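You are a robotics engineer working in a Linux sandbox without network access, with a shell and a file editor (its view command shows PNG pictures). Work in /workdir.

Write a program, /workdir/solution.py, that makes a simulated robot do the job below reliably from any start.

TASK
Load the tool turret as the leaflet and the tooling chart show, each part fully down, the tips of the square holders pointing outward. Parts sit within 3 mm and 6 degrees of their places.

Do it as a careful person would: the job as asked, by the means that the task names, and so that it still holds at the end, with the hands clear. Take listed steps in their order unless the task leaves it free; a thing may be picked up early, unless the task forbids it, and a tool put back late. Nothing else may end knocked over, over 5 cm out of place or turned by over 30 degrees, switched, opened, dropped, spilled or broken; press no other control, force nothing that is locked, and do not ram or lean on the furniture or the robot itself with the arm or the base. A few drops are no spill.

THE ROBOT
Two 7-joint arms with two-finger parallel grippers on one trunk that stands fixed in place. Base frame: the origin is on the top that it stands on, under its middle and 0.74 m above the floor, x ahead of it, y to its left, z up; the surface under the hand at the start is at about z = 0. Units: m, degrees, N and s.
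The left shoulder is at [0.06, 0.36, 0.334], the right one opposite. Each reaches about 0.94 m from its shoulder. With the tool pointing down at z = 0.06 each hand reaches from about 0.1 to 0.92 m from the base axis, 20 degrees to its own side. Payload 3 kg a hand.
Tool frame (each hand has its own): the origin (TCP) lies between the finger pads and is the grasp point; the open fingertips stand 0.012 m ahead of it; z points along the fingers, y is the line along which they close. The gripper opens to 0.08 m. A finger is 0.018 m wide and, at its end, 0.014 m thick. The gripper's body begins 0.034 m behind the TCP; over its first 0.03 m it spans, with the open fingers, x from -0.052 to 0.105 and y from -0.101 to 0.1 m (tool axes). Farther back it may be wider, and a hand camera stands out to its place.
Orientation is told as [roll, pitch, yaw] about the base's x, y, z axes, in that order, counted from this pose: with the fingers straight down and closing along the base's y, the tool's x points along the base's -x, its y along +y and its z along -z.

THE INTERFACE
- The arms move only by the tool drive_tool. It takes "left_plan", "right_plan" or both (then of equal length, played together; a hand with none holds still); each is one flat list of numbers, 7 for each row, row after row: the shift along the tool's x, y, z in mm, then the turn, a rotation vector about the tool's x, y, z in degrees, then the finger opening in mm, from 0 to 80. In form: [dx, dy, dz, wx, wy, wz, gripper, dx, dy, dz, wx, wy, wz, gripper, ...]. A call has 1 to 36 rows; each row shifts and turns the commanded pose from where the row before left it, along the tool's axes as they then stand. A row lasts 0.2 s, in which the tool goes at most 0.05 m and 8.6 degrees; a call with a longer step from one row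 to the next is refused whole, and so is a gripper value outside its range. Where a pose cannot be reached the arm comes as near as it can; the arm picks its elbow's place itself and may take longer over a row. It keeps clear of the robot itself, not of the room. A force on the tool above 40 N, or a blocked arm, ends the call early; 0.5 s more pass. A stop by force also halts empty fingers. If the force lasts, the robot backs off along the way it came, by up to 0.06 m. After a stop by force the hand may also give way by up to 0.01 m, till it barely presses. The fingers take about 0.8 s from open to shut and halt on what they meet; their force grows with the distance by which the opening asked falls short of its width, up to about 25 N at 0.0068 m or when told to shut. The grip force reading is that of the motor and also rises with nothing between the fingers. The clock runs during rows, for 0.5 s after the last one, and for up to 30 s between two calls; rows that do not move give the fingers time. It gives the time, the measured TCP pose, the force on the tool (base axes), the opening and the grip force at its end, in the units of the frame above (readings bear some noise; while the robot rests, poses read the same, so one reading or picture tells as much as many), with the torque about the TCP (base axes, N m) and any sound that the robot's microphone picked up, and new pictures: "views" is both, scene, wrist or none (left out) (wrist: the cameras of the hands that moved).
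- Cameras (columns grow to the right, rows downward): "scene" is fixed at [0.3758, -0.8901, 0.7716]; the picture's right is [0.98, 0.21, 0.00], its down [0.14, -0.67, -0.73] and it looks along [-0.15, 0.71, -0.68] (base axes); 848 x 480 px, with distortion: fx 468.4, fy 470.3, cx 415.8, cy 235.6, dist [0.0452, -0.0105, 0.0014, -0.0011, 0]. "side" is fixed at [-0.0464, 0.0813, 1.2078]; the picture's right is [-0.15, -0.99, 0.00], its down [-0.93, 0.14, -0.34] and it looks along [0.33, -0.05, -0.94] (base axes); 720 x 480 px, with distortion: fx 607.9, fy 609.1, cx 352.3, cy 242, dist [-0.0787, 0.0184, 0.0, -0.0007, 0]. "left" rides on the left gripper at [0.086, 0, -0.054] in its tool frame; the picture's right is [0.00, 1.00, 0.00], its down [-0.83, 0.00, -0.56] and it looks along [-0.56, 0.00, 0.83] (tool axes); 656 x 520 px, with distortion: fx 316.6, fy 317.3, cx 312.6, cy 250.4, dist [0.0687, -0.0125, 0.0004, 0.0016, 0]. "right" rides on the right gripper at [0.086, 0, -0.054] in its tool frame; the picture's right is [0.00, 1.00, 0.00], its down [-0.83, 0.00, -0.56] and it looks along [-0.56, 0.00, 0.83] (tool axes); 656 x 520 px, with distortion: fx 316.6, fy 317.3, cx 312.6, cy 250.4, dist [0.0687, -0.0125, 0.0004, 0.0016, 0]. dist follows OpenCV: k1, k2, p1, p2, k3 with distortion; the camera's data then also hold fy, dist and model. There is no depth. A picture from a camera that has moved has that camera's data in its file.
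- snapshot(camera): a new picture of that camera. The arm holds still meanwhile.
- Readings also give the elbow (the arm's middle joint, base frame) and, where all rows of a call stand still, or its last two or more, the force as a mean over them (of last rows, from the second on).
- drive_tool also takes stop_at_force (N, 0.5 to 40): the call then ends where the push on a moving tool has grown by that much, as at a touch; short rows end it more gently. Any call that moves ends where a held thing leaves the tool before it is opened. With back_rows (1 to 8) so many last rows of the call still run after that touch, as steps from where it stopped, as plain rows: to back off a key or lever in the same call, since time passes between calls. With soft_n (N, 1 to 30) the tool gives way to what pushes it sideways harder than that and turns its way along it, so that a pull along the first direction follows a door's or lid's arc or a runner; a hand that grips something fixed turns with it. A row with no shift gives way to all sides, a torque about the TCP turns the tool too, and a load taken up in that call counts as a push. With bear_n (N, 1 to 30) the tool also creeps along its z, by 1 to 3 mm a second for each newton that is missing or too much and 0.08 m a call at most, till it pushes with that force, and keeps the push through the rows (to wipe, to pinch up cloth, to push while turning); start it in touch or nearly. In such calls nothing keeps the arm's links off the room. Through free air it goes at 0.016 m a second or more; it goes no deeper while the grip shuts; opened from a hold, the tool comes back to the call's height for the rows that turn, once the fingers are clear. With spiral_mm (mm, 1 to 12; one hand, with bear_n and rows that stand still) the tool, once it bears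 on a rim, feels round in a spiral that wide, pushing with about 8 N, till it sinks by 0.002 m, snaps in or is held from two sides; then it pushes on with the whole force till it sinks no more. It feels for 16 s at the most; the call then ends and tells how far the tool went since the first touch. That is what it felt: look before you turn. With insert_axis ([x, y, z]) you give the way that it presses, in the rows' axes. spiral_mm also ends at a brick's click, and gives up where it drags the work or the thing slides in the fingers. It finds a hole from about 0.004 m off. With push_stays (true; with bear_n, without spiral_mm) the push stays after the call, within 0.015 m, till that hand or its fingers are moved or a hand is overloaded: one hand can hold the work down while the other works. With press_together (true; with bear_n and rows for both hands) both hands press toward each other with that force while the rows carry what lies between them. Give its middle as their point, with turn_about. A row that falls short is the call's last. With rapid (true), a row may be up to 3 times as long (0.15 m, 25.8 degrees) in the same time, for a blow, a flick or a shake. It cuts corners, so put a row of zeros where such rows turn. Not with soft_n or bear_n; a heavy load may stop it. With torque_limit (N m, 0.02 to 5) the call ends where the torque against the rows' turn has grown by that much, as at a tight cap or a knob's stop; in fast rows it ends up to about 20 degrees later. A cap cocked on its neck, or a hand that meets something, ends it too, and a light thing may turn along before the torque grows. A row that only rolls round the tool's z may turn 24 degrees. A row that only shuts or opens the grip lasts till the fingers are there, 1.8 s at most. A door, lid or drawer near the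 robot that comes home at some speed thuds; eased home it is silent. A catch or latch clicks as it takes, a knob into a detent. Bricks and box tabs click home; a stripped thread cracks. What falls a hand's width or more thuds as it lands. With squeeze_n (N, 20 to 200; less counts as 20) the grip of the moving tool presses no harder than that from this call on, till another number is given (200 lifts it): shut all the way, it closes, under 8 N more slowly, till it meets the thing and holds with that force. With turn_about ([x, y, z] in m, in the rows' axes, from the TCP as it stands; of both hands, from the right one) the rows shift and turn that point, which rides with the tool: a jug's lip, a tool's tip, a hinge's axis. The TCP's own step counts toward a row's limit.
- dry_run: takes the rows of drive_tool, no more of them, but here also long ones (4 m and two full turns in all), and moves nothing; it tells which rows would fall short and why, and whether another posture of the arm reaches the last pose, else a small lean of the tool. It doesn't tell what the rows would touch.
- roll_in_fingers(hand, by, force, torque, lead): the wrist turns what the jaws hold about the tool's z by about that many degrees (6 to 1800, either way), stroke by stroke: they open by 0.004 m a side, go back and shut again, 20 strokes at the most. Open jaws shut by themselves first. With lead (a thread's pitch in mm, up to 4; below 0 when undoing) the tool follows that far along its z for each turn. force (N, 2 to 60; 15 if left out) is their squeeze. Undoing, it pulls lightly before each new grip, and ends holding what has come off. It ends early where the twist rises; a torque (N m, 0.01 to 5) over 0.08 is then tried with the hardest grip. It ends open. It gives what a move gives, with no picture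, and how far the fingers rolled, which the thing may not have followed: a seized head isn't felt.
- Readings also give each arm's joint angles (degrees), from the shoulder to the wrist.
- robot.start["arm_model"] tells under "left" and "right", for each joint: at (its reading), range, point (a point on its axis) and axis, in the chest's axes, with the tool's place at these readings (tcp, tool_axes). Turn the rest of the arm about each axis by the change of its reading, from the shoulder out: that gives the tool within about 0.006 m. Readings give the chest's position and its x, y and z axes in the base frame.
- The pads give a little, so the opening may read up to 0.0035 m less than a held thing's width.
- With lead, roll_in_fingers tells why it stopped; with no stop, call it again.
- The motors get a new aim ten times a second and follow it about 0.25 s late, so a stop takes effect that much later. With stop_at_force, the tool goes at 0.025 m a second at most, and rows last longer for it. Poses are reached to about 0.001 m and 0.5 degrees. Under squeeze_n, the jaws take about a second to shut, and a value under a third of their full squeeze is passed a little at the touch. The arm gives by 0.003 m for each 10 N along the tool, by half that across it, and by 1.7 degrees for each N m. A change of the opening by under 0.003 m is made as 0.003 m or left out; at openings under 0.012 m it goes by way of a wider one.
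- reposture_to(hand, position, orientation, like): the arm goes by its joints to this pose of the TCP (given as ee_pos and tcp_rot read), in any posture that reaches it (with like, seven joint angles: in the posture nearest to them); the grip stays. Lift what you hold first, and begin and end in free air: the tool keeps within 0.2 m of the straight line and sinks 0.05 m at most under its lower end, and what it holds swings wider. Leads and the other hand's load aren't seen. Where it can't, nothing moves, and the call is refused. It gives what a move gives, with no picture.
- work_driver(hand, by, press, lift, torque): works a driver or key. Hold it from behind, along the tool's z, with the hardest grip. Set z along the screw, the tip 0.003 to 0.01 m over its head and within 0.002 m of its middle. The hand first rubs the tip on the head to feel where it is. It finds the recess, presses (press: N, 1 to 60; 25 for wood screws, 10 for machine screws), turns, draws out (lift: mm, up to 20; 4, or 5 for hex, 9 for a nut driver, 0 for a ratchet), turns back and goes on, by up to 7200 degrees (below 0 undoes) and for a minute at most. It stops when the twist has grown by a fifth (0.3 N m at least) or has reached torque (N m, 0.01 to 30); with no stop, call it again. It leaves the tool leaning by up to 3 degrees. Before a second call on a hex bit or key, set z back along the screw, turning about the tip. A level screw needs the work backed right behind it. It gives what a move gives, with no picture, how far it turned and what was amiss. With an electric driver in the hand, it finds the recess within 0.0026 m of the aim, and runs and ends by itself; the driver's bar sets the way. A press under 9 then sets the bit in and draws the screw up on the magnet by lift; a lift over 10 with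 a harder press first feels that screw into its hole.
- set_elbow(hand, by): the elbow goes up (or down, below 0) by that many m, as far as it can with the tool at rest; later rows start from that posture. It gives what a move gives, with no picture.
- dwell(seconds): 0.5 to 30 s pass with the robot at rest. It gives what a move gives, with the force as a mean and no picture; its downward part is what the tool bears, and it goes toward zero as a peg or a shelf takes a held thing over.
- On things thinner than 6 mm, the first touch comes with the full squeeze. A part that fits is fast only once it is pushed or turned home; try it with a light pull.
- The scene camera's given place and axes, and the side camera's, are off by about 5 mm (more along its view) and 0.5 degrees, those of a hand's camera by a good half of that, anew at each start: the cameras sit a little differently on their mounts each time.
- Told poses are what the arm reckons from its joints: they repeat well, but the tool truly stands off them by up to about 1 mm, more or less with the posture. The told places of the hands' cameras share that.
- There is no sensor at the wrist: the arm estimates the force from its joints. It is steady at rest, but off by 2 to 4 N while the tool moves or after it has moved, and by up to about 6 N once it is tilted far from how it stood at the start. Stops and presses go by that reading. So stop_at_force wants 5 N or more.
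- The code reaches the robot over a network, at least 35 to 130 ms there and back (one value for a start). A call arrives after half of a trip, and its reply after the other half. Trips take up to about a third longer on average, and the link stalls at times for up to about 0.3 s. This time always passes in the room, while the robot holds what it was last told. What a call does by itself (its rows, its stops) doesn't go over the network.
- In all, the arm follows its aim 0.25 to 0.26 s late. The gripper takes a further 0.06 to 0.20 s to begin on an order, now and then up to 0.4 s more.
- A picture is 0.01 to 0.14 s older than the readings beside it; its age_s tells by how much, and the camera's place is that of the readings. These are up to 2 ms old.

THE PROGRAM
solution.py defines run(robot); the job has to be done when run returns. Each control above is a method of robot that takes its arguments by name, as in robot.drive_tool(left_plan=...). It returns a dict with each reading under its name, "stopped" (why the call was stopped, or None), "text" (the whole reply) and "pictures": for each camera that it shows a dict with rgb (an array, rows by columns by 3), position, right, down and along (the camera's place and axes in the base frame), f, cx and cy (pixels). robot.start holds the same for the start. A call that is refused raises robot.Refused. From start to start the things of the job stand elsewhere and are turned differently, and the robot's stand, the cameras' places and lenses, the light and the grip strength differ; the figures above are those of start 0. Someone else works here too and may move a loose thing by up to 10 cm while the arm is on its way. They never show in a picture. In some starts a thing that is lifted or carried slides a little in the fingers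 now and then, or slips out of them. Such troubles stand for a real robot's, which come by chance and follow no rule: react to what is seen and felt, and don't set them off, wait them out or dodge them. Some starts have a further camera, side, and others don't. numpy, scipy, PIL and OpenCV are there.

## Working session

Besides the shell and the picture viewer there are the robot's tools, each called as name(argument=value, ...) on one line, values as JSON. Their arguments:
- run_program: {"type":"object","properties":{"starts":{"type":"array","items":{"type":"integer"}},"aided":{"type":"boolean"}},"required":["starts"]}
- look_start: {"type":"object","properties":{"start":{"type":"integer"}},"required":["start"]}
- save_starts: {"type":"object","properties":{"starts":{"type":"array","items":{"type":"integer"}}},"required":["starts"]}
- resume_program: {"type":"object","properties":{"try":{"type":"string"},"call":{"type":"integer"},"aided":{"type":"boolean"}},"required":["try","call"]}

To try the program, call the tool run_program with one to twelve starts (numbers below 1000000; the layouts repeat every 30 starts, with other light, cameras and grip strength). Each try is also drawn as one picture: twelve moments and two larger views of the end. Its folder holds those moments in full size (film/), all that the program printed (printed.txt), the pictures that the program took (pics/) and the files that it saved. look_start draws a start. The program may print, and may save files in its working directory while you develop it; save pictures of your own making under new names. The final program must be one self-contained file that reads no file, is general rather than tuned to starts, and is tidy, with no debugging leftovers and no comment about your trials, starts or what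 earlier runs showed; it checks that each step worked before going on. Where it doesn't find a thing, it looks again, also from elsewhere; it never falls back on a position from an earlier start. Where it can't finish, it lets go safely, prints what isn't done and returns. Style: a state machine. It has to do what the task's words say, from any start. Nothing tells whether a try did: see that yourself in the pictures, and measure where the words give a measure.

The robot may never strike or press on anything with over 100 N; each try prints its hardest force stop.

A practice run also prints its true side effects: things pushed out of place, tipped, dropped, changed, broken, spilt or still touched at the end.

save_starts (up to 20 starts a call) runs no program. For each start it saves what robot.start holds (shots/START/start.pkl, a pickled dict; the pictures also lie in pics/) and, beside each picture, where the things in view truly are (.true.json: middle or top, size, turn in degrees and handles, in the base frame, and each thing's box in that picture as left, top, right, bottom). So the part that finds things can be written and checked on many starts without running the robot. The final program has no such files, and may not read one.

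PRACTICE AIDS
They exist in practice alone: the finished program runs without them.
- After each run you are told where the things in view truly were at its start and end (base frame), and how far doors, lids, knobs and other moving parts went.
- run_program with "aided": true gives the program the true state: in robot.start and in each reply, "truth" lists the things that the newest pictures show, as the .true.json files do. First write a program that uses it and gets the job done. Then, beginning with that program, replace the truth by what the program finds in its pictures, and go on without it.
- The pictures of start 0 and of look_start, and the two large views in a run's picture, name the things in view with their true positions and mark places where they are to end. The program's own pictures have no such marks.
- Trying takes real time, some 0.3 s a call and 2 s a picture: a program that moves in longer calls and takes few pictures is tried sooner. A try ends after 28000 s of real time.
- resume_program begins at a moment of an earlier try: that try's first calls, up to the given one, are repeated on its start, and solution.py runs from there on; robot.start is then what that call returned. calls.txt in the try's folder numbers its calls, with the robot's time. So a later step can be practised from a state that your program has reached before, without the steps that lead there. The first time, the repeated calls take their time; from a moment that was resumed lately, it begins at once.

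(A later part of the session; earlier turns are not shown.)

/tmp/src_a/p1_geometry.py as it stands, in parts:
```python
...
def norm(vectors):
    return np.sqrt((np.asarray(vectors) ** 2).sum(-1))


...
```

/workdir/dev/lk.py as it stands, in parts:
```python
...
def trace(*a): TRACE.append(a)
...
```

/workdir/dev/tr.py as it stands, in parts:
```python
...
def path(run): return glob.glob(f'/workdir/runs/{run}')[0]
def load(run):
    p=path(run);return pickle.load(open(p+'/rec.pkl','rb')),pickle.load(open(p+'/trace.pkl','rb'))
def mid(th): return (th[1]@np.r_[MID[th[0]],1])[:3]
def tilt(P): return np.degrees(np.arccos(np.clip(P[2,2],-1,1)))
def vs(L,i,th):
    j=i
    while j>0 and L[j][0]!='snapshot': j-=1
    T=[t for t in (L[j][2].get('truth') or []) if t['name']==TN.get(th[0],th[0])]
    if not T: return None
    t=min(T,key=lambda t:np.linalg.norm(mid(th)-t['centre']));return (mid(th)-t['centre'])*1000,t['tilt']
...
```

View /workdir/view/a.png

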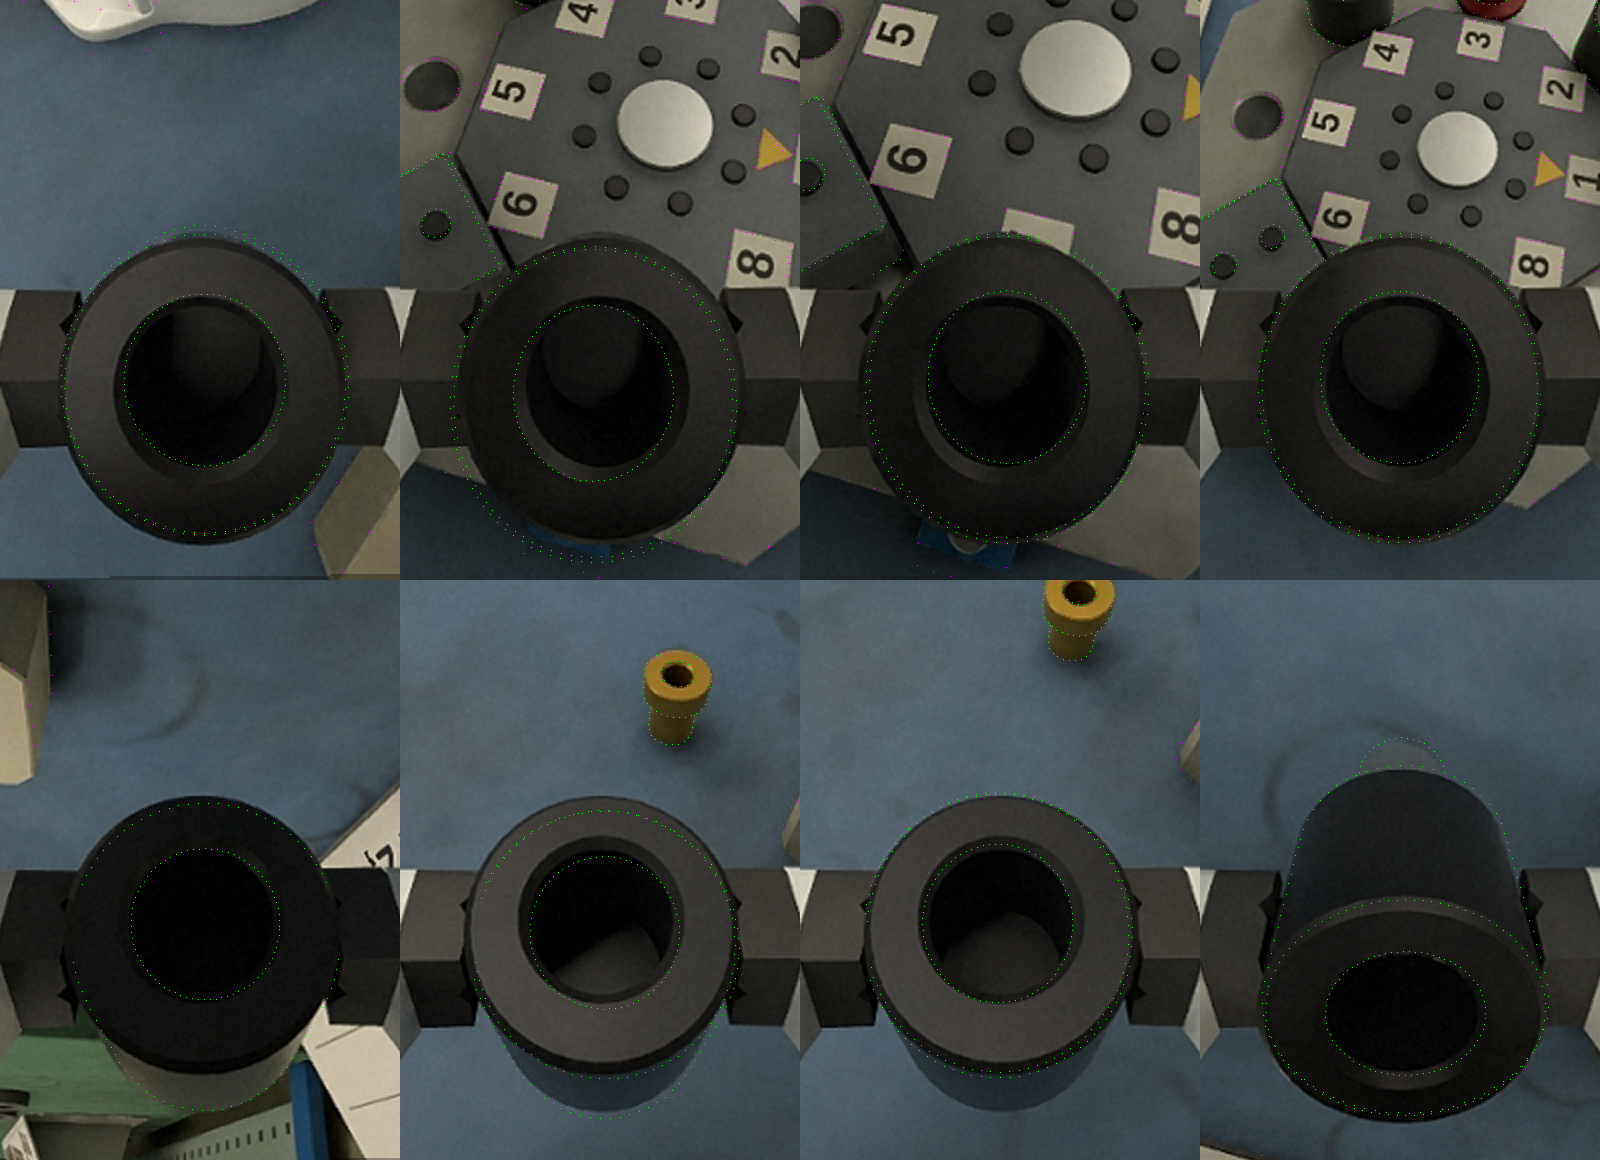

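```bash
cd /workdir/dev; export OMP_NUM_THREADS=1 OPENBLAS_NUM_THREADS=1; ls -d ../runs/*/ | while read d; do [ -f $d/trace.pkl ] && echo -n "$(basename $d) "; done; echo; du -sh ../runs; df -h /workdir | tail -1
cat > sw.py <<'E'
"""list recorded in-hand measurements where the swing search changed the pose, or the result is off"""
import sys,glob,os,pickle,numpy as np
import tr as TRM
from scipy.spatial.transform import Rotation as R
np.set_printoptions(precision=2,suppress=True,linewidth=200)
for p in sorted(glob.glob('/workdir/runs/'+sys.argv[1]+'*')):
    if not os.path.exists(p+'/trace.pkl'): continue
    try: L,T=TRM.load(os.path.basename(p))
    except Exception as e: continue
    M={}
    for i,cpu,tag,*x in T:
        if tag=='measure' and len(x)>2: M.setdefault(i,[]).append(x)
    for i,m in M.items():
        a,b=m[0],m[-1]
        va,vb=TRM.vs(L,i,a[0]),TRM.vs(L,i,b[0])
        if va is None: continue
        rot=np.degrees(np.linalg.norm(R.from_matrix(b[0][1][:3,:3]@a[0][1][:3,:3].T).as_rotvec()))
        def e(x,v): return np.linalg.norm(v[0]),min(abs(TRM.tilt(x[0][1])-v[1]),abs(180-TRM.tilt(x[0][1])-v[1]))
        ea,eb=e(a,va),e(b,vb)
        bad=eb[0]>4 or eb[1]>4
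        if rot>0.1 or bad:
            print(os.path.basename(p),i,a[0][0][:8],'BAD' if bad else 'ok ','nominal err %.1f %.0f'%ea,'edges %.2f match %.2f'%(a[1][3],a[1][2]),'shift %.1f'%(1000*np.linalg.norm(TRM.mid(a[0])-TRM.mid((a[0][0],a[2])))),'| rot %.0f err %.1f %.0f edges %.2f match %.2f'%(rot,*eb,b[1][3],b[1][2]))
E
python sw.py 02 | head -150; python sw.py 03
```

```text
011_start0 011_start2 013_start1 013_start3 013_start5 013_start6 013_start7 013_start9 014_start0 014_start3 016_start13 016_start22 016_start23 016_start3 016_start4 016_start8 018_start100 018_start101 018_start102 018_start104 022_start123 022_start124 022_start128 022_start142 022_start143 022_start146 023_start127 023_start133 023_start135 023_start142 023_start143 023_start145 023_start147 023_start148 024_start127 024_start130 024_start131 024_start132 024_start134 024_start136 024_start139 024_start140 025_start126 025_start129 025_start137 025_start138 025_start141 025_start149 028_start219 029_start219 030_start219 031_start220 031_start221 031_start222 031_start223 031_start224 031_start225 031_start226 031_start227 031_start228 031_start229 
6.4G	../runs
/dev/vda        252G  8.1G   74G  10% /
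022_start123 220 red stop BAD nominal err 3.0 11 edges 0.60 match 0.84 shift 2.6 | rot 0 err 3.0 11 edges 0.60 match 0.84
022_start123 222 red stop BAD nominal err 3.1 11 edges 0.58 match 0.85 shift 0.3 | rot 0 err 3.1 11 edges 0.58 match 0.85
022_start123 225 red stop BAD nominal err 3.5 11 edges 0.54 match 0.85 shift 0.2 | rot 0 err 3.5 11 edges 0.54 match 0.85
022_start123 256 red stop BAD nominal err 2.0 11 edges 0.53 match 0.85 shift 2.5 | rot 0 err 2.0 11 edges 0.53 match 0.85
022_start123 269 red stop BAD nominal err 1.4 11 edges 0.49 match 0.95 shift 0.4 | rot 0 err 1.4 11 edges 0.49 match 0.95
022_start123 272 red stop BAD nominal err 1.5 11 edges 0.53 match 0.95 shift 0.4 | rot 0 err 1.5 11 edges 0.53 match 0.95
022_start123 280 red stop BAD nominal err 2.8 5 edges 0.70 match 0.94 shift 0.9 | rot 0 err 2.8 5 edges 0.70 match 0.94
022_start123 282 red stop BAD nominal err 1.0 7 edges 0.65 match 0.94 shift 0.6 | rot 0 err 1.0 7 edges 0.65 match 0.94
022_start123 285 red stop BAD nominal err 1.5 7 edges 0.67 match 0.94 shift 0.3 | rot 0 err 1.5 7 edges 0.67 match 0.94
022_start142 205 round ho ok  nominal err 24.2 53 edges 0.39 match 0.92 shift 0.1 | rot 53 err 1.2 0 edges 0.85 match 0.97
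022_start143 221 red stop BAD nominal err 1.0 10 edges 0.42 match 0.90 shift 3.3 | rot 0 err 1.0 10 edges 0.42 match 0.90
022_start143 231 red stop BAD nominal err 0.5 30 edges 0.00 match 0.00 shift 0.0 | rot 90 err 36.2 60 edges 0.00 match 0.00
022_start143 234 red stop BAD nominal err 0.9 30 edges 0.48 match 0.76 shift 0.8 | rot 0 err 0.9 30 edges 0.48 match 0.76
022_start143 242 red stop BAD nominal err 8.9 56 edges 0.00 match 0.00 shift 0.0 | rot 90 err 28.7 34 edges 0.00 match 0.00
022_start143 244 red stop BAD nominal err 9.1 56 edges 0.00 match 0.00 shift 0.0 | rot 90 err 28.6 34 edges 0.00 match 0.00
022_start143 247 red stop BAD nominal err 9.1 56 edges 0.20 match 0.42 shift 1.5 | rot 47 err 26.9 9 edges 0.00 match 0.00
022_start143 338 red stop BAD nominal err 18.9 57 edges 0.21 match 0.63 shift 1.1 | rot 57 err 14.2 0 edges 0.38 match 0.72
022_start143 341 red stop BAD nominal err 18.3 57 edges 0.30 match 0.60 shift 1.7 | rot 55 err 17.8 2 edges 0.47 match 0.97
022_start143 346 red stop BAD nominal err 17.6 51 edges 0.29 match 0.64 shift 0.3 | rot 44 err 13.6 7 edges 0.40 match 0.95
022_start143 348 red stop BAD nominal err 17.7 50 edges 0.28 match 0.64 shift 0.7 | rot 45 err 9.0 5 edges 0.37 match 0.93
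022_start143 353 red stop BAD nominal err 15.3 44 edges 0.24 match 0.69 shift 0.3 | rot 56 err 8.9 12 edges 0.34 match 0.81
022_start143 355 red stop BAD nominal err 16.0 44 edges 0.24 match 0.67 shift 1.0 | rot 41 err 4.7 3 edges 0.39 match 0.91
022_start143 360 red stop BAD nominal err 16.3 44 edges 0.25 match 0.66 shift 1.1 | rot 41 err 6.5 3 edges 0.39 match 0.93
022_start143 362 red stop BAD nominal err 15.8 43 edges 0.26 match 0.69 shift 0.3 | rot 39 err 4.6 4 edges 0.42 match 0.93
022_start143 368 red stop BAD nominal err 12.5 31 edges 0.29 match 0.72 shift 0.8 | rot 45 err 5.6 13 edges 0.35 match 0.82
022_start143 370 red stop BAD nominal err 12.9 31 edges 0.33 match 0.74 shift 0.3 | rot 31 err 5.2 0 edges 0.42 match 0.94
022_start143 492 round ho BAD nominal err 15.4 30 edges 0.34 match 0.55 shift 0.3 | rot 25 err 3.7 6 edges 0.57 match 0.96
022_start143 495 round ho BAD nominal err 16.2 31 edges 0.33 match 0.54 shift 0.3 | rot 22 err 72.7 10 edges 0.22 match 0.00
022_start143 779 red stop BAD nominal err 4.0 8 edges 0.56 match 0.86 shift 2.2 | rot 0 err 4.0 8 edges 0.56 match 0.86
022_start143 785 red stop BAD nominal err 3.4 9 edges 0.55 match 0.89 shift 0.1 | rot 0 err 3.4 9 edges 0.55 match 0.89
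022_start143 788 red stop BAD nominal err 3.3 9 edges 0.58 match 0.90 shift 0.3 | rot 0 err 3.3 9 edges 0.58 match 0.90
022_start146 422 round ho BAD nominal err 0.8 0 edges 0.39 match 0.85 shift 0.4 | rot 9 err 3.0 9 edges 0.28 match 0.96
022_start146 425 round ho BAD nominal err 1.0 0 edges 0.37 match 0.85 shift 0.5 | rot 12 err 4.0 12 edges 0.36 match 0.98
022_start146 591 twist dr BAD nominal err 4.1 1 edges 0.67 match 0.91 shift 1.7 | rot 0 err 4.1 1 edges 0.67 match 0.91
023_start127 94 square h ok  nominal err 1.3 0 edges 0.41 match 0.63 shift 0.6 | rot 1 err 0.6 1 edges 0.52 match 0.63
023_start127 162 round ho BAD nominal err 2.4 0 edges 0.43 match 0.95 shift 0.1 | rot 12 err 1.6 12 edges 0.57 match 0.98
023_start127 165 round ho BAD nominal err 1.6 12 edges 0.60 match 0.98 shift 0.6 | rot 0 err 1.6 12 edges 0.60 match 0.98
023_start127 168 round ho BAD nominal err 1.8 12 edges 0.60 match 0.98 shift 0.4 | rot 0 err 1.8 12 edges 0.60 match 0.98
023_start127 176 round ho BAD nominal err 2.0 11 edges 0.55 match 0.97 shift 0.9 | rot 0 err 2.0 11 edges 0.55 match 0.97
023_start127 178 round ho BAD nominal err 1.9 11 edges 0.56 match 0.98 shift 0.2 | rot 0 err 1.9 11 edges 0.56 match 0.98
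023_start127 181 round ho BAD nominal err 1.4 11 edges 0.57 match 0.98 shift 0.2 | rot 0 err 1.4 11 edges 0.57 match 0.98
023_start127 189 round ho BAD nominal err 2.0 8 edges 0.53 match 0.98 shift 0.4 | rot 0 err 2.0 8 edges 0.53 match 0.98
023_start127 198 round ho BAD nominal err 1.4 8 edges 0.53 match 0.89 shift 1.1 | rot 0 err 1.4 8 edges 0.53 match 0.89
023_start127 324 round ho BAD nominal err 18.3 38 edges 0.29 match 0.90 shift 1.9 | rot 0 err 18.3 38 edges 0.29 match 0.90
023_start127 329 round ho BAD nominal err 18.4 38 edges 0.34 match 0.84 shift 2.1 | rot 0 err 18.4 38 edges 0.34 match 0.84
023_start127 332 round ho BAD nominal err 17.6 38 edges 0.31 match 0.82 shift 0.7 | rot 0 err 17.6 38 edges 0.31 match 0.82
023_start127 372 sleeve BAD nominal err 1.1 0 edges 0.52 match 0.93 shift 0.2 | rot 30 err 10.6 31 edges 0.76 match 0.96
023_start127 378 sleeve BAD nominal err 11.0 31 edges 0.65 match 0.97 shift 0.5 | rot 0 err 11.0 31 edges 0.65 match 0.97
023_start127 381 sleeve BAD nominal err 10.9 31 edges 0.65 match 0.98 shift 0.3 | rot 0 err 10.9 31 edges 0.65 match 0.98
023_start135 434 twist dr BAD nominal err 5.4 0 edges 0.53 match 0.79 shift 0.9 | rot 0 err 5.4 0 edges 0.53 match 0.79
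023_start135 438 twist dr BAD nominal err 5.2 0 edges 0.69 match 0.93 shift 0.1 | rot 0 err 5.2 0 edges 0.69 match 0.93
023_start135 441 twist dr BAD nominal err 5.4 0 edges 0.62 match 0.97 shift 0.3 | rot 0 err 5.4 0 edges 0.62 match 0.97
023_start142 237 round ho ok  nominal err 7.4 16 edges 0.41 match 0.93 shift 0.7 | rot 15 err 1.5 1 edges 0.63 match 0.95
023_start143 293 round ho ok  nominal err 2.3 3 edges 0.46 match 0.94 shift 0.4 | rot 3 err 1.0 0 edges 0.71 match 0.95
023_start148 280 sleeve ok  nominal err 1.0 0 edges 0.53 match 0.95 shift 0.6 | rot 1 err 1.7 1 edges 0.72 match 0.92
024_start127 111 square h ok  nominal err 3.9 0 edges 0.41 match 0.64 shift 0.5 | rot 2 err 0.9 2 edges 0.53 match 0.65
024_start132 292 sleeve BAD nominal err 4.1 2 edges 0.69 match 0.92 shift 2.6 | rot 0 err 4.1 2 edges 0.69 match 0.92
024_start134 223 round ho ok  nominal err 24.9 51 edges 0.36 match 0.72 shift 2.7 | rot 52 err 1.9 1 edges 0.54 match 0.93
024_start140 430 reamer BAD nominal err 4.3 0 edges 0.67 match 0.97 shift 1.0 | rot 0 err 4.3 0 edges 0.67 match 0.97
025_start126 166 square h ok  nominal err 1.9 1 edges 0.44 match 0.92 shift 0.9 | rot 1 err 0.9 0 edges 0.61 match 0.95
025_start126 441 round ho ok  nominal err 3.9 0 edges 0.49 match 0.91 shift 0.9 | rot 0 err 2.3 0 edges 0.67 match 0.95
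025_start126 509 round ho ok  nominal err 3.5 0 edges 0.60 match 0.90 shift 0.9 | rot 0 err 1.5 0 edges 0.84 match 0.90
025_start126 563 round ho ok  nominal err 1.6 0 edges 0.53 match 0.92 shift 0.3 | rot 2 err 1.6 2 edges 0.74 match 0.96
025_start129 293 round ho ok  nominal err 3.1 1 edges 0.52 match 0.95 shift 1.0 | rot 2 err 1.3 2 edges 0.70 match 0.96
025_start129 408 round ho BAD nominal err 1.0 1 edges 0.49 match 0.94 shift 0.3 | rot 16 err 7.3 15 edges 0.66 match 0.94
025_start129 415 round ho BAD nominal err 6.4 14 edges 0.59 match 0.96 shift 0.4 | rot 0 err 6.4 14 edges 0.59 match 0.96
025_start129 418 round ho BAD nominal err 6.9 14 edges 0.58 match 0.96 shift 0.1 | rot 0 err 6.9 14 edges 0.58 match 0.96
025_start129 426 round ho BAD nominal err 6.3 15 edges 0.56 match 0.96 shift 0.1 | rot 0 err 6.3 15 edges 0.56 match 0.96
025_start129 428 round ho BAD nominal err 6.3 15 edges 0.55 match 0.96 shift 0.3 | rot 0 err 6.3 15 edges 0.55 match 0.96
025_start129 431 round ho BAD nominal err 6.7 15 edges 0.51 match 0.96 shift 0.1 | rot 0 err 6.7 15 edges 0.51 match 0.96
025_start129 439 round ho BAD nominal err 4.6 12 edges 0.52 match 0.96 shift 0.6 | rot 0 err 4.6 12 edges 0.52 match 0.96
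025_start129 443 round ho BAD nominal err 5.5 12 edges 0.60 match 0.81 shift 0.7 | rot 0 err 5.5 12 edges 0.60 match 0.81
025_start129 473 round ho ok  nominal err 5.6 1 edges 0.28 match 0.85 shift 1.0 | rot 2 err 0.4 1 edges 0.69 match 0.97
025_start129 581 sleeve ok  nominal err 2.7 5 edges 0.44 match 0.84 shift 1.2 | rot 7 err 1.5 2 edges 0.79 match 0.91
025_start137 613 round ho ok  nominal err 3.9 6 edges 0.52 match 0.93 shift 1.4 | rot 7 err 1.2 1 edges 0.73 match 0.95
025_start137 638 round ho BAD nominal err 19.4 39 edges 0.22 match 0.92 shift 2.4 | rot 31 err 6.1 7 edges 0.34 match 0.87
025_start137 643 round ho ok  nominal err 8.0 9 edges 0.34 match 0.89 shift 0.6 | rot 10 err 0.8 1 edges 0.45 match 0.93
025_start137 686 round ho BAD nominal err 4.2 0 edges 0.42 match 0.84 shift 0.4 | rot 0 err 4.2 0 edges 0.42 match 0.84
025_start137 698 round ho ok  nominal err 3.4 0 edges 0.44 match 0.92 shift 0.5 | rot 2 err 1.3 1 edges 0.60 match 0.89
025_start137 1578 twist dr BAD nominal err 33.7 0 edges 0.44 match 0.74 shift 2.4 | rot 4 err 5.1 4 edges 0.71 match 0.93
025_start137 1582 twist dr BAD nominal err 5.5 4 edges 0.78 match 0.93 shift 0.3 | rot 0 err 5.5 4 edges 0.78 match 0.93
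025_start137 1585 twist dr BAD nominal err 6.0 3 edges 0.77 match 0.95 shift 0.3 | rot 0 err 6.0 3 edges 0.77 match 0.95
025_start138 758 twist dr BAD nominal err 5.7 0 edges 0.66 match 0.81 shift 3.0 | rot 0 err 5.7 0 edges 0.66 match 0.81
025_start138 761 twist dr BAD nominal err 4.6 0 edges 0.75 match 0.92 shift 0.3 | rot 0 err 4.6 0 edges 0.75 match 0.92
025_start138 764 twist dr BAD nominal err 4.2 1 edges 0.74 match 0.90 shift 0.2 | rot 0 err 4.2 1 edges 0.74 match 0.90
025_start138 770 twist dr BAD nominal err 4.4 1 edges 0.53 match 0.90 shift 0.3 | rot 0 err 4.4 1 edges 0.53 match 0.90
025_start141 178 square h ok  nominal err 4.2 9 edges 0.38 match 0.83 shift 3.0 | rot 9 err 0.7 0 edges 0.60 match 0.83
025_start141 198 square h ok  nominal err 4.8 0 edges 0.36 match 0.54 shift 3.0 | rot 0 err 1.1 0 edges 0.55 match 0.59
025_start141 558 round ho BAD nominal err 2.0 3 edges 0.29 match 0.85 shift 1.1 | rot 10 err 2.0 7 edges 0.52 match 0.89
025_start141 560 round ho ok  nominal err 2.9 7 edges 0.38 match 0.92 shift 0.9 | rot 3 err 1.5 4 edges 0.56 match 0.93
025_start141 562 round ho ok  nominal err 1.0 4 edges 0.35 match 0.92 shift 0.2 | rot 5 err 0.3 1 edges 0.52 match 0.89
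025_start149 321 square h ok  nominal err 10.2 22 edges 0.23 match 0.90 shift 2.1 | rot 21 err 1.0 1 edges 0.55 match 0.97
025_start149 331 square h BAD nominal err 19.9 35 edges 0.19 match 0.80 shift 1.4 | rot 0 err 19.9 35 edges 0.19 match 0.80
025_start149 420 square h ok  nominal err 17.6 1 edges 0.20 match 0.77 shift 5.0 | rot 41 err 1.9 1 edges 0.71 match 0.95
025_start149 425 square h BAD nominal err 147.5 73 edges 0.04 match 0.24 shift 1.2 | rot 0 err 147.5 73 edges 0.04 match 0.24
025_start149 768 round ho ok  nominal err 1.5 2 edges 0.54 match 0.93 shift 0.4 | rot 2 err 0.1 0 edges 0.77 match 0.95
028_start219 301 stock st BAD nominal err 4.0 0 edges 0.58 match 0.91 shift 0.7 | rot 0 err 4.0 0 edges 0.58 match 0.91
028_start219 304 stock st ok  nominal err 4.1 1 edges 0.54 match 0.91 shift 0.3 | rot 1 err 1.6 0 edges 0.74 match 0.89
029_start219 127 square h BAD nominal err 110.5 36 edges 0.05 match 0.27 shift 0.6 | rot 0 err 110.5 36 edges 0.05 match 0.27
029_start219 236 square h BAD nominal err 10.0 20 edges 0.21 match 0.74 shift 2.0 | rot 35 err 1.0 15 edges 0.35 match 0.86
029_start219 238 square h BAD nominal err 1.0 15 edges 0.39 match 0.91 shift 2.2 | rot 0 err 1.0 15 edges 0.39 match 0.91
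029_start219 266 square h BAD nominal err 1.7 5 edges 0.67 match 0.84 shift 2.4 | rot 0 err 1.7 5 edges 0.67 match 0.84
029_start219 285 square h ok  nominal err 2.2 0 edges 0.44 match 0.83 shift 1.9 | rot 0 err 0.7 1 edges 0.57 match 0.79
029_start219 547 square h ok  nominal err 3.7 1 edges 0.47 match 0.94 shift 3.2 | rot 2 err 3.4 1 edges 0.68 match 0.96
029_start219 625 square h BAD nominal err 4.1 3 edges 0.42 match 0.58 shift 0.7 | rot 0 err 4.1 3 edges 0.42 match 0.58
030_start219 166 square h ok  nominal err 3.5 2 edges 0.45 match 0.91 shift 1.4 | rot 2 err 2.5 0 edges 0.59 match 0.90
030_start219 195 square h ok  nominal err 4.7 1 edges 0.35 match 0.63 shift 0.8 | rot 1 err 0.9 0 edges 0.58 match 0.63
030_start219 372 boring b ok  nominal err 2.6 0 edges 0.42 match 0.94 shift 0.2 | rot 0 err 1.9 0 edges 0.60 match 0.92
030_start219 414 twist dr BAD nominal err 5.4 0 edges 0.60 match 0.88 shift 1.6 | rot 0 err 5.4 0 edges 0.60 match 0.88
030_start219 417 twist dr BAD nominal err 4.1 0 edges 0.62 match 0.92 shift 1.8 | rot 0 err 4.1 0 edges 0.62 match 0.92
030_start219 420 twist dr BAD nominal err 4.1 0 edges 0.65 match 0.93 shift 1.9 | rot 0 err 4.1 0 edges 0.65 match 0.93
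031_start222 216 round ho BAD nominal err 1.1 0 edges 0.46 match 0.91 shift 1.4 | rot 16 err 8.5 16 edges 0.68 match 0.93
031_start222 220 round ho BAD nominal err 7.7 16 edges 0.70 match 0.97 shift 2.0 | rot 0 err 7.7 16 edges 0.70 match 0.97
031_start222 223 round ho BAD nominal err 8.1 16 edges 0.72 match 0.97 shift 0.8 | rot 0 err 8.1 16 edges 0.72 match 0.97
031_start222 231 round ho BAD nominal err 8.1 16 edges 0.69 match 0.98 shift 0.4 | rot 0 err 8.1 16 edges 0.69 match 0.98
031_start222 233 round ho BAD nominal err 8.1 16 edges 0.69 match 0.98 shift 0.3 | rot 0 err 8.1 16 edges 0.69 match 0.98
031_start222 236 round ho BAD nominal err 8.0 16 edges 0.73 match 0.98 shift 0.2 | rot 0 err 8.0 16 edges 0.73 match 0.98
031_start222 244 round ho BAD nominal err 8.4 14 edges 0.70 match 0.98 shift 0.1 | rot 0 err 8.4 14 edges 0.70 match 0.98
031_start222 302 round ho BAD nominal err 3.3 0 edges 0.43 match 0.82 shift 0.8 | rot 10 err 6.1 11 edges 0.61 match 0.89
031_start222 304 round ho BAD nominal err 5.5 11 edges 0.63 match 0.89 shift 0.3 | rot 0 err 5.5 11 edges 0.63 match 0.89
031_start223 165 square h ok  nominal err 2.9 7 edges 0.49 match 0.92 shift 3.7 | rot 6 err 0.5 1 edges 0.84 match 0.97
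031_start223 304 sleeve BAD nominal err 1.3 1 edges 0.60 match 0.88 shift 1.3 | rot 19 err 6.4 18 edges 0.85 match 0.87
031_start223 309 sleeve BAD nominal err 5.9 18 edges 0.72 match 0.91 shift 0.5 | rot 0 err 5.9 18 edges 0.72 match 0.91
031_start223 312 sleeve BAD nominal err 5.8 19 edges 0.75 match 0.92 shift 0.4 | rot 0 err 5.8 19 edges 0.75 match 0.92
031_start223 320 sleeve BAD nominal err 12.5 35 edges 0.67 match 0.97 shift 0.1 | rot 0 err 12.5 35 edges 0.67 match 0.97
031_start223 322 sleeve BAD nominal err 12.6 34 edges 0.65 match 0.98 shift 0.1 | rot 0 err 12.6 34 edges 0.65 match 0.98
031_start223 325 sleeve BAD nominal err 12.6 35 edges 0.67 match 0.98 shift 0.1 | rot 0 err 12.6 35 edges 0.67 match 0.98
031_start224 198 round ho BAD nominal err 18.8 39 edges 0.36 match 0.72 shift 2.2 | rot 31 err 3.8 8 edges 0.68 match 0.86
031_start224 202 round ho BAD nominal err 3.6 8 edges 0.70 match 0.82 shift 0.7 | rot 0 err 3.6 8 edges 0.70 match 0.82
031_start224 205 round ho BAD nominal err 3.5 8 edges 0.67 match 0.71 shift 0.2 | rot 0 err 3.5 8 edges 0.67 match 0.71
031_start224 213 round ho BAD nominal err 3.4 4 edges 0.61 match 0.71 shift 0.6 | rot 0 err 3.4 4 edges 0.61 match 0.71
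031_start224 215 round ho BAD nominal err 2.4 6 edges 0.62 match 0.72 shift 0.2 | rot 0 err 2.4 6 edges 0.62 match 0.72
031_start224 218 round ho BAD nominal err 2.8 5 edges 0.62 match 0.70 shift 0.4 | rot 0 err 2.8 5 edges 0.62 match 0.70
031_start224 230 round ho BAD nominal err 3.2 6 edges 0.59 match 0.95 shift 0.6 | rot 0 err 3.2 6 edges 0.59 match 0.95
031_start224 434 reamer BAD nominal err 4.7 2 edges 0.71 match 0.95 shift 0.4 | rot 0 err 4.7 2 edges 0.71 match 0.95
031_start226 164 square h ok  nominal err 1.5 12 edges 0.34 match 0.81 shift 0.7 | rot 10 err 0.4 2 edges 0.56 match 0.82
031_start227 170 square h ok  nominal err 5.6 2 edges 0.37 match 0.83 shift 1.0 | rot 5 err 2.0 4 edges 0.67 match 0.88
031_start228 140 square h ok  nominal err 3.0 5 edges 0.43 match 0.87 shift 1.0 | rot 5 err 0.9 0 edges 0.75 match 0.92
031_start229 374 twist dr BAD nominal err 4.3 0 edges 0.64 match 0.87 shift 3.3 | rot 0 err 4.3 0 edges 0.64 match 0.87
031_start229 378 twist dr BAD nominal err 6.1 0 edges 0.68 match 0.93 shift 0.2 | rot 0 err 6.1 0 edges 0.68 match 0.93
031_start229 381 twist dr BAD nominal err 6.2 0 edges 0.65 match 0.93 shift 0.5 | rot 0 err 6.2 0 edges 0.65 match 0.93
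```

```bash
cd /workdir/dev; export OMP_NUM_THREADS=1 OPENBLAS_NUM_THREADS=1; cat hook.py | head -70; cat build.py
```

```text
"""Recorder proxy for development runs."""
import pickle, time, numpy as np
class Rec:
    def __init__(s,robot):
        s._r=robot; s.start=robot.start; s.Refused=robot.Refused; s.log=[('start',{},s._slim(robot.start),0,0)]; s.n=0; s.t0=time.time()
    def _slim(s,r):
        r=dict(r)
        if 'pictures' in r: r['pictures']={c:{k:v for k,v in p.items() if k!='rgb'} for c,p in r['pictures'].items()}
        return r
    def __getattr__(s,name):
        f=getattr(s._r,name)
        def call(**kw):
            t=time.time()
            try: r=f(**kw)
            except s.Refused as e:
                s.log.append((name,kw,str(e),t-s.t0,time.time()-t)); raise
            s.log.append((name,kw,s._slim(r),t-s.t0,time.time()-t)); return r
        return call
    def save(s): pickle.dump(s.log,open('rec.pkl','wb'))

TR=[];REC=[None]
def slim(x):
    n=type(x).__name__
    if n=='Thing': return (x.kind.name,x.pose.copy())
    if n=='Verdict': return np.array(x,float)
    if n=='Scene': return dict(things=[slim(t) for t in x.things],bench=None if x.bench is None else x.bench.kind.vertices)
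    if n=='View': return dict(arm=x.arm.name,mount=x.arm.mount.copy(),white=x.arm.white,load=slim(x.arm.load))
    if n=='Plan': return dict(cost=x.cost,arm=x.arm.name,part=slim(x.part),width=x.width,tool=x.pick.tool,hover=x.pick.hover,goal=x.goal,job=x.job and x.job[1])
    if isinstance(x,np.ndarray): return x.copy()
    return x
def trace(*a):
    TR.append((len(REC[0].log)-1,time.process_time(),*map(slim,a)))
import sys,glob,re
def source(extra=None, upto=None):
    fs=sorted(glob.glob('/workdir/src/p*.py'))
    if upto: fs=[f for f in fs if any(u in f for u in upto)]
    s=''.join(open(f).read() for f in fs)
    return s+(open(extra).read() if extra else '')
HOOK='''

_run = run
def run(robot):
    r=REC[0]=Rec(robot); TR.clear()
    try: _run(r)
    finally: r.save(); pickle.dump(TR,open('trace.pkl','wb'))
'''
if __name__=='__main__':
    a=sys.argv[1:]
    s=source(a[1] if len(a)>1 else None)
    if a and a[0]=='dev': s+='\n'+open('/workdir/dev/hook.py').read()+HOOK
    else:
        s=re.sub(r'^ *trace\(.*\)\n','',s,flags=re.M);s=re.sub(r'\n{4,}','\n\n\n',s)
    open('/workdir/solution.py','w').write(s); print(len(s.splitlines()),'lines')
```

```bash
cd /workdir/dev; export OMP_NUM_THREADS=1 OPENBLAS_NUM_THREADS=1
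cat > ax.py <<'E'
"""per lift: the angle between sight and the load's axis (nominal), first-measure edges, and what came of it"""
import sys,glob,os,pickle,numpy as np
import tr as TRM
from scipy.spatial.transform import Rotation as R
np.set_printoptions(precision=2,suppress=True,linewidth=200)
rows=[]
for p in sorted(sum((glob.glob('/workdir/runs/'+a+'*') for a in sys.argv[1:]),[])):
    if not os.path.exists(p+'/trace.pkl'): continue
    L,T=TRM.load(os.path.basename(p));M={};arms={}
    for i,cpu,tag,*x in T:
        if tag=='measure' and len(x)>2: M.setdefault(i,[]).append(x)
        if tag=='snap': arms[i]=x[0]['arm']
    for i,m in M.items():
        a,b=m[0],m[-1]
        if a[0][0] not in('round holder','sleeve','stock stop','red stopper','square holder'): continue
        va,vb=TRM.vs(L,i,a[0]),TRM.vs(L,i,b[0])
        if va is None or L[i][0]!='snapshot': continue
        cam=np.array(L[i][2]['pictures'][arms[i]]['position'])
        def ang(x): s=cam-TRM.mid(x[0]);return np.degrees(np.arccos(s@x[0][1][:3,2]/np.linalg.norm(s)))
        rot=np.degrees(np.linalg.norm(R.from_matrix(b[0][1][:3,:3]@a[0][1][:3,:3].T).as_rotvec()))
        def e(x,v): return np.linalg.norm(v[0]),min(abs(TRM.tilt(x[0][1])-v[1]),abs(180-TRM.tilt(x[0][1])-v[1]))
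        ea,eb=e(a,va),e(b,vb)
        rows.append((a[0][0],ang(a),a[1][3],ea[1],rot,eb[1]))
        if (rot>4 or (ang(a)<32 and ea[1]>4)): print(os.path.basename(p),i,a[0][0][:8],'sight %.0f -> %.0f'%(ang(a),ang(b)),'nominal err %.1f %.0f'%ea,'edges %.2f match %.2f'%(a[1][3],a[1][2]),'| rot %.0f err %.1f %.0f edges %.2f match %.2f'%(rot,*eb,b[1][3],b[1][2]))
for k in('round holder','sleeve','stock stop','red stopper','square holder'):
    A=np.array([r[1:] for r in rows if r[0]==k])
    for lo,hi in((0,15),(15,25),(25,35),(35,50),(50,70),(70,180)):
        B=A[(A[:,0]>=lo)&(A[:,0]<hi)&(A[:,2]<3)]
        if len(B): print(k,lo,hi,'n',len(B),'edges pct',np.percentile(B[:,1],(0,10,50,90)),'false',(B[:,4]>5).sum())
E
python ax.py 022 023 024 025 028 029 030 031 | grep -v "start143 [23].. red"
```

```text
022_start123 220 red stop sight 18 -> 18 nominal err 3.0 11 edges 0.60 match 0.84 | rot 0 err 3.0 11 edges 0.60 match 0.84
022_start123 256 red stop sight 18 -> 18 nominal err 2.0 11 edges 0.53 match 0.85 | rot 0 err 2.0 11 edges 0.53 match 0.85
022_start123 269 red stop sight 17 -> 17 nominal err 1.4 11 edges 0.49 match 0.95 | rot 0 err 1.4 11 edges 0.49 match 0.95
022_start123 272 red stop sight 17 -> 17 nominal err 1.5 11 edges 0.53 match 0.95 | rot 0 err 1.5 11 edges 0.53 match 0.95
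022_start123 280 red stop sight 19 -> 19 nominal err 2.8 5 edges 0.70 match 0.94 | rot 0 err 2.8 5 edges 0.70 match 0.94
022_start123 282 red stop sight 18 -> 18 nominal err 1.0 7 edges 0.65 match 0.94 | rot 0 err 1.0 7 edges 0.65 match 0.94
022_start123 285 red stop sight 18 -> 18 nominal err 1.5 7 edges 0.67 match 0.94 | rot 0 err 1.5 7 edges 0.67 match 0.94
022_start142 205 round ho sight 59 -> 107 nominal err 24.2 53 edges 0.39 match 0.92 | rot 53 err 1.2 0 edges 0.85 match 0.97
022_start143 492 round ho sight 152 -> 171 nominal err 15.4 30 edges 0.34 match 0.55 | rot 25 err 3.7 6 edges 0.57 match 0.96
022_start143 495 round ho sight 152 -> 147 nominal err 16.2 31 edges 0.33 match 0.54 | rot 22 err 72.7 10 edges 0.22 match 0.00
022_start143 779 red stop sight 18 -> 18 nominal err 4.0 8 edges 0.56 match 0.86 | rot 0 err 4.0 8 edges 0.56 match 0.86
022_start143 785 red stop sight 18 -> 18 nominal err 3.4 9 edges 0.55 match 0.89 | rot 0 err 3.4 9 edges 0.55 match 0.89
022_start143 788 red stop sight 18 -> 18 nominal err 3.3 9 edges 0.58 match 0.90 | rot 0 err 3.3 9 edges 0.58 match 0.90
022_start146 422 round ho sight 59 -> 67 nominal err 0.8 0 edges 0.39 match 0.85 | rot 9 err 3.0 9 edges 0.28 match 0.96
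022_start146 425 round ho sight 59 -> 69 nominal err 1.0 0 edges 0.37 match 0.85 | rot 12 err 4.0 12 edges 0.36 match 0.98
023_start127 162 round ho sight 35 -> 24 nominal err 2.4 0 edges 0.43 match 0.95 | rot 12 err 1.6 12 edges 0.57 match 0.98
023_start127 165 round ho sight 24 -> 24 nominal err 1.6 12 edges 0.60 match 0.98 | rot 0 err 1.6 12 edges 0.60 match 0.98
023_start127 168 round ho sight 24 -> 24 nominal err 1.8 12 edges 0.60 match 0.98 | rot 0 err 1.8 12 edges 0.60 match 0.98
023_start127 176 round ho sight 24 -> 24 nominal err 2.0 11 edges 0.55 match 0.97 | rot 0 err 2.0 11 edges 0.55 match 0.97
023_start127 178 round ho sight 24 -> 24 nominal err 1.9 11 edges 0.56 match 0.98 | rot 0 err 1.9 11 edges 0.56 match 0.98
023_start127 181 round ho sight 24 -> 24 nominal err 1.4 11 edges 0.57 match 0.98 | rot 0 err 1.4 11 edges 0.57 match 0.98
023_start127 189 round ho sight 24 -> 24 nominal err 2.0 8 edges 0.53 match 0.98 | rot 0 err 2.0 8 edges 0.53 match 0.98
023_start127 198 round ho sight 25 -> 25 nominal err 1.4 8 edges 0.53 match 0.89 | rot 0 err 1.4 8 edges 0.53 match 0.89
023_start127 372 sleeve sight 19 -> 8 nominal err 1.1 0 edges 0.52 match 0.93 | rot 30 err 10.6 31 edges 0.76 match 0.96
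023_start127 378 sleeve sight 8 -> 8 nominal err 11.0 31 edges 0.65 match 0.97 | rot 0 err 11.0 31 edges 0.65 match 0.97
023_start127 381 sleeve sight 8 -> 8 nominal err 10.9 31 edges 0.65 match 0.98 | rot 0 err 10.9 31 edges 0.65 match 0.98
023_start142 237 round ho sight 137 -> 150 nominal err 7.4 16 edges 0.41 match 0.93 | rot 15 err 1.5 1 edges 0.63 match 0.95
024_start134 223 round ho sight 32 -> 10 nominal err 24.9 51 edges 0.36 match 0.72 | rot 52 err 1.9 1 edges 0.54 match 0.93
025_start129 408 round ho sight 7 -> 5 nominal err 1.0 1 edges 0.49 match 0.94 | rot 16 err 7.3 15 edges 0.66 match 0.94
025_start129 415 round ho sight 5 -> 5 nominal err 6.4 14 edges 0.59 match 0.96 | rot 0 err 6.4 14 edges 0.59 match 0.96
025_start129 418 round ho sight 5 -> 5 nominal err 6.9 14 edges 0.58 match 0.96 | rot 0 err 6.9 14 edges 0.58 match 0.96
025_start129 426 round ho sight 5 -> 5 nominal err 6.3 15 edges 0.56 match 0.96 | rot 0 err 6.3 15 edges 0.56 match 0.96
025_start129 428 round ho sight 5 -> 5 nominal err 6.3 15 edges 0.55 match 0.96 | rot 0 err 6.3 15 edges 0.55 match 0.96
025_start129 431 round ho sight 6 -> 6 nominal err 6.7 15 edges 0.51 match 0.96 | rot 0 err 6.7 15 edges 0.51 match 0.96
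025_start129 439 round ho sight 6 -> 6 nominal err 4.6 12 edges 0.52 match 0.96 | rot 0 err 4.6 12 edges 0.52 match 0.96
025_start129 443 round ho sight 6 -> 6 nominal err 5.5 12 edges 0.60 match 0.81 | rot 0 err 5.5 12 edges 0.60 match 0.81
025_start129 581 sleeve sight 74 -> 81 nominal err 2.7 5 edges 0.44 match 0.84 | rot 7 err 1.5 2 edges 0.79 match 0.91
025_start137 613 round ho sight 87 -> 81 nominal err 3.9 6 edges 0.52 match 0.93 | rot 7 err 1.2 1 edges 0.73 match 0.95
025_start137 638 round ho sight 86 -> 58 nominal err 19.4 39 edges 0.22 match 0.92 | rot 31 err 6.1 7 edges 0.34 match 0.87
025_start137 643 round ho sight 58 -> 48 nominal err 8.0 9 edges 0.34 match 0.89 | rot 10 err 0.8 1 edges 0.45 match 0.93
025_start141 178 square h sight 25 -> 18 nominal err 4.2 9 edges 0.38 match 0.83 | rot 9 err 0.7 0 edges 0.60 match 0.83
025_start141 558 round ho sight 60 -> 69 nominal err 2.0 3 edges 0.29 match 0.85 | rot 10 err 2.0 7 edges 0.52 match 0.89
025_start141 562 round ho sight 66 -> 62 nominal err 1.0 4 edges 0.35 match 0.92 | rot 5 err 0.3 1 edges 0.52 match 0.89
025_start149 321 square h sight 88 -> 105 nominal err 10.2 22 edges 0.23 match 0.90 | rot 21 err 1.0 1 edges 0.55 match 0.97
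025_start149 420 square h sight 90 -> 90 nominal err 17.6 1 edges 0.20 match 0.77 | rot 41 err 1.9 1 edges 0.71 match 0.95
029_start219 236 square h sight 76 -> 110 nominal err 10.0 20 edges 0.21 match 0.74 | rot 35 err 1.0 15 edges 0.35 match 0.86
031_start222 216 round ho sight 10 -> 3 nominal err 1.1 0 edges 0.46 match 0.91 | rot 16 err 8.5 16 edges 0.68 match 0.93
031_start222 220 round ho sight 3 -> 3 nominal err 7.7 16 edges 0.70 match 0.97 | rot 0 err 7.7 16 edges 0.70 match 0.97
031_start222 223 round ho sight 3 -> 3 nominal err 8.1 16 edges 0.72 match 0.97 | rot 0 err 8.1 16 edges 0.72 match 0.97
031_start222 231 round ho sight 3 -> 3 nominal err 8.1 16 edges 0.69 match 0.98 | rot 0 err 8.1 16 edges 0.69 match 0.98
031_start222 233 round ho sight 3 -> 3 nominal err 8.1 16 edges 0.69 match 0.98 | rot 0 err 8.1 16 edges 0.69 match 0.98
031_start222 236 round ho sight 3 -> 3 nominal err 8.0 16 edges 0.73 match 0.98 | rot 0 err 8.0 16 edges 0.73 match 0.98
031_start222 244 round ho sight 3 -> 3 nominal err 8.4 14 edges 0.70 match 0.98 | rot 0 err 8.4 14 edges 0.70 match 0.98
031_start222 302 round ho sight 15 -> 7 nominal err 3.3 0 edges 0.43 match 0.82 | rot 10 err 6.1 11 edges 0.61 match 0.89
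031_start222 304 round ho sight 7 -> 7 nominal err 5.5 11 edges 0.63 match 0.89 | rot 0 err 5.5 11 edges 0.63 match 0.89
031_start223 165 square h sight 74 -> 80 nominal err 2.9 7 edges 0.49 match 0.92 | rot 6 err 0.5 1 edges 0.84 match 0.97
031_start223 304 sleeve sight 8 -> 8 nominal err 1.3 1 edges 0.60 match 0.88 | rot 19 err 6.4 18 edges 0.85 match 0.87
031_start223 309 sleeve sight 9 -> 9 nominal err 5.9 18 edges 0.72 match 0.91 | rot 0 err 5.9 18 edges 0.72 match 0.91
031_start223 312 sleeve sight 9 -> 9 nominal err 5.8 19 edges 0.75 match 0.92 | rot 0 err 5.8 19 edges 0.75 match 0.92
031_start223 320 sleeve sight 8 -> 8 nominal err 12.5 35 edges 0.67 match 0.97 | rot 0 err 12.5 35 edges 0.67 match 0.97
031_start223 322 sleeve sight 8 -> 8 nominal err 12.6 34 edges 0.65 match 0.98 | rot 0 err 12.6 34 edges 0.65 match 0.98
031_start223 325 sleeve sight 8 -> 8 nominal err 12.6 35 edges 0.67 match 0.98 | rot 0 err 12.6 35 edges 0.67 match 0.98
031_start224 198 round ho sight 32 -> 7 nominal err 18.8 39 edges 0.36 match 0.72 | rot 31 err 3.8 8 edges 0.68 match 0.86
031_start224 202 round ho sight 7 -> 7 nominal err 3.6 8 edges 0.70 match 0.82 | rot 0 err 3.6 8 edges 0.70 match 0.82
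031_start224 205 round ho sight 7 -> 7 nominal err 3.5 8 edges 0.67 match 0.71 | rot 0 err 3.5 8 edges 0.67 match 0.71
031_start224 213 round ho sight 7 -> 7 nominal err 3.4 4 edges 0.61 match 0.71 | rot 0 err 3.4 4 edges 0.61 match 0.71
031_start224 215 round ho sight 7 -> 7 nominal err 2.4 6 edges 0.62 match 0.72 | rot 0 err 2.4 6 edges 0.62 match 0.72
031_start224 218 round ho sight 8 -> 8 nominal err 2.8 5 edges 0.62 match 0.70 | rot 0 err 2.8 5 edges 0.62 match 0.70
031_start224 230 round ho sight 7 -> 7 nominal err 3.2 6 edges 0.59 match 0.95 | rot 0 err 3.2 6 edges 0.59 match 0.95
031_start226 164 square h sight 75 -> 85 nominal err 1.5 12 edges 0.34 match 0.81 | rot 10 err 0.4 2 edges 0.56 match 0.82
031_start227 170 square h sight 3 -> 1 nominal err 5.6 2 edges 0.37 match 0.83 | rot 5 err 2.0 4 edges 0.67 match 0.88
031_start228 140 square h sight 57 -> 60 nominal err 3.0 5 edges 0.43 match 0.87 | rot 5 err 0.9 0 edges 0.75 match 0.92
round holder 0 15 n 20 edges pct [0.43 0.48 0.57 0.62] false 3
round holder 15 25 n 32 edges pct [0.41 0.44 0.51 0.55] false 0
round holder 25 35 n 57 edges pct [0.43 0.49 0.57 0.62] false 1
round holder 35 50 n 251 edges pct [0.46 0.56 0.62 0.67] false 0
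round holder 50 70 n 91 edges pct [0.29 0.54 0.69 0.76] false 3
round holder 70 180 n 91 edges pct [0.28 0.61 0.75 0.88] false 0
sleeve 0 15 n 16 edges pct [0.6  0.6  0.7  0.73] false 1
sleeve 15 25 n 10 edges pct [0.51 0.52 0.58 0.62] false 1
sleeve 25 35 n 56 edges pct [0.51 0.62 0.67 0.73] false 0
sleeve 35 50 n 80 edges pct [0.61 0.66 0.74 0.78] false 0
sleeve 50 70 n 25 edges pct [0.64 0.7  0.8  0.84] false 0
sleeve 70 180 n 54 edges pct [0.67 0.72 0.78 0.84] false 0
stock stop 0 15 n 3 edges pct [0.87 0.87 0.89 0.9 ] false 0
stock stop 15 25 n 6 edges pct [0.65 0.68 0.75 0.78] false 0
stock stop 25 35 n 7 edges pct [0.67 0.71 0.77 0.86] false 0
stock stop 35 50 n 53 edges pct [0.49 0.58 0.67 0.81] false 0
stock stop 50 70 n 18 edges pct [0.56 0.57 0.66 0.78] false 0
stock stop 70 180 n 26 edges pct [0.58 0.63 0.73 0.81] false 0
red stopper 0 15 n 25 edges pct [0.75 0.78 0.82 0.86] false 0
red stopper 15 25 n 16 edges pct [0.64 0.67 0.76 0.79] false 0
red stopper 25 35 n 3 edges pct [0.69 0.69 0.71 0.79] false 0
red stopper 35 50 n 130 edges pct [0.62 0.65 0.76 0.83] false 0
red stopper 50 70 n 57 edges pct [0.4  0.72 0.8  0.85] false 0
red stopper 70 180 n 37 edges pct [0.6  0.69 0.79 0.9 ] false 0
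square holder 0 15 n 6 edges pct [0.34 0.36 0.48 0.65] false 0
square holder 15 25 n 20 edges pct [0.37 0.44 0.55 0.63] false 0
square holder 25 35 n 35 edges pct [0.35 0.4  0.48 0.54] false 0
square holder 35 50 n 72 edges pct [0.36 0.45 0.55 0.61] false 0
square holder 50 70 n 131 edges pct [0.41 0.47 0.57 0.66] false 0
square holder 70 180 n 39 edges pct [0.2  0.5  0.69 0.78] false 0
```

```bash
cd /workdir/dev; export OMP_NUM_THREADS=1 OPENBLAS_NUM_THREADS=1; python tr.py 031_start222 324 2000 -r | cut -c1-190 | head -30; echo; python tr.py 031_start227 120 2000 -q | cut -c1-190 | head -60
```

```text
324 measure [0.83 0.94 0.6 ] d [ 1.  -0.   0.7] rot 0.0 err[ 0.4 -0.2 -0.3] tilt 0.1/0
324 measure [0.83 0.94 0.6 ] d [ 1.  -0.   0.7] rot 0.0 err[ 0.4 -0.2 -0.3] tilt 0.1/0
325 STOP stopped (right hand): the held thing left the tool; the commanded pose is now the measured
325 !! TROUBLE the right arm was stopped (stopped (right hand): the held thing left the tool; the commanded pose is now the measured one)
326 --REVIEW cpu 147 real 1054
376 == PLAN None
376 --REVIEW cpu 162 real 1173
415 == PLAN None
415 --REVIEW cpu 171 real 1243
457 == PLAN None
457 --REVIEW cpu 178 real 1329
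499 == PLAN None
499 --LET_GO cpu 184 real 1416
calls 501 cpu 184 real 1422

133 == PLAN red stopper [439. 533.  22.] tilt 0 left lean 15 cost 4.9 job 8 q [-34   6   6 148  22  36  44]
144 flange 0.18 err[ 0.1 -0.9  0.4] tilt 0.4/0
158 == PLAN square holder [149. 532.  33.] tilt 0 left lean 45 cost 6.4 job 1 q [-31  -9 -16 163 -19  69  -8]
180 == PLAN round holder [415. 355.  34.] tilt 0 left lean 15 cost 1.8 job None q [ -1  -2   1 154   3  43   6]
206 == PLAN None
206 --REVIEW cpu 177 real 837
246 == PLAN None
246 --REVIEW cpu 195 real 906
299 == PLAN None
299 --REVIEW cpu 240 real 1059
333 == PLAN None
333 --LET_GO cpu 257 real 1153
calls 335 cpu 257 real 1170
```

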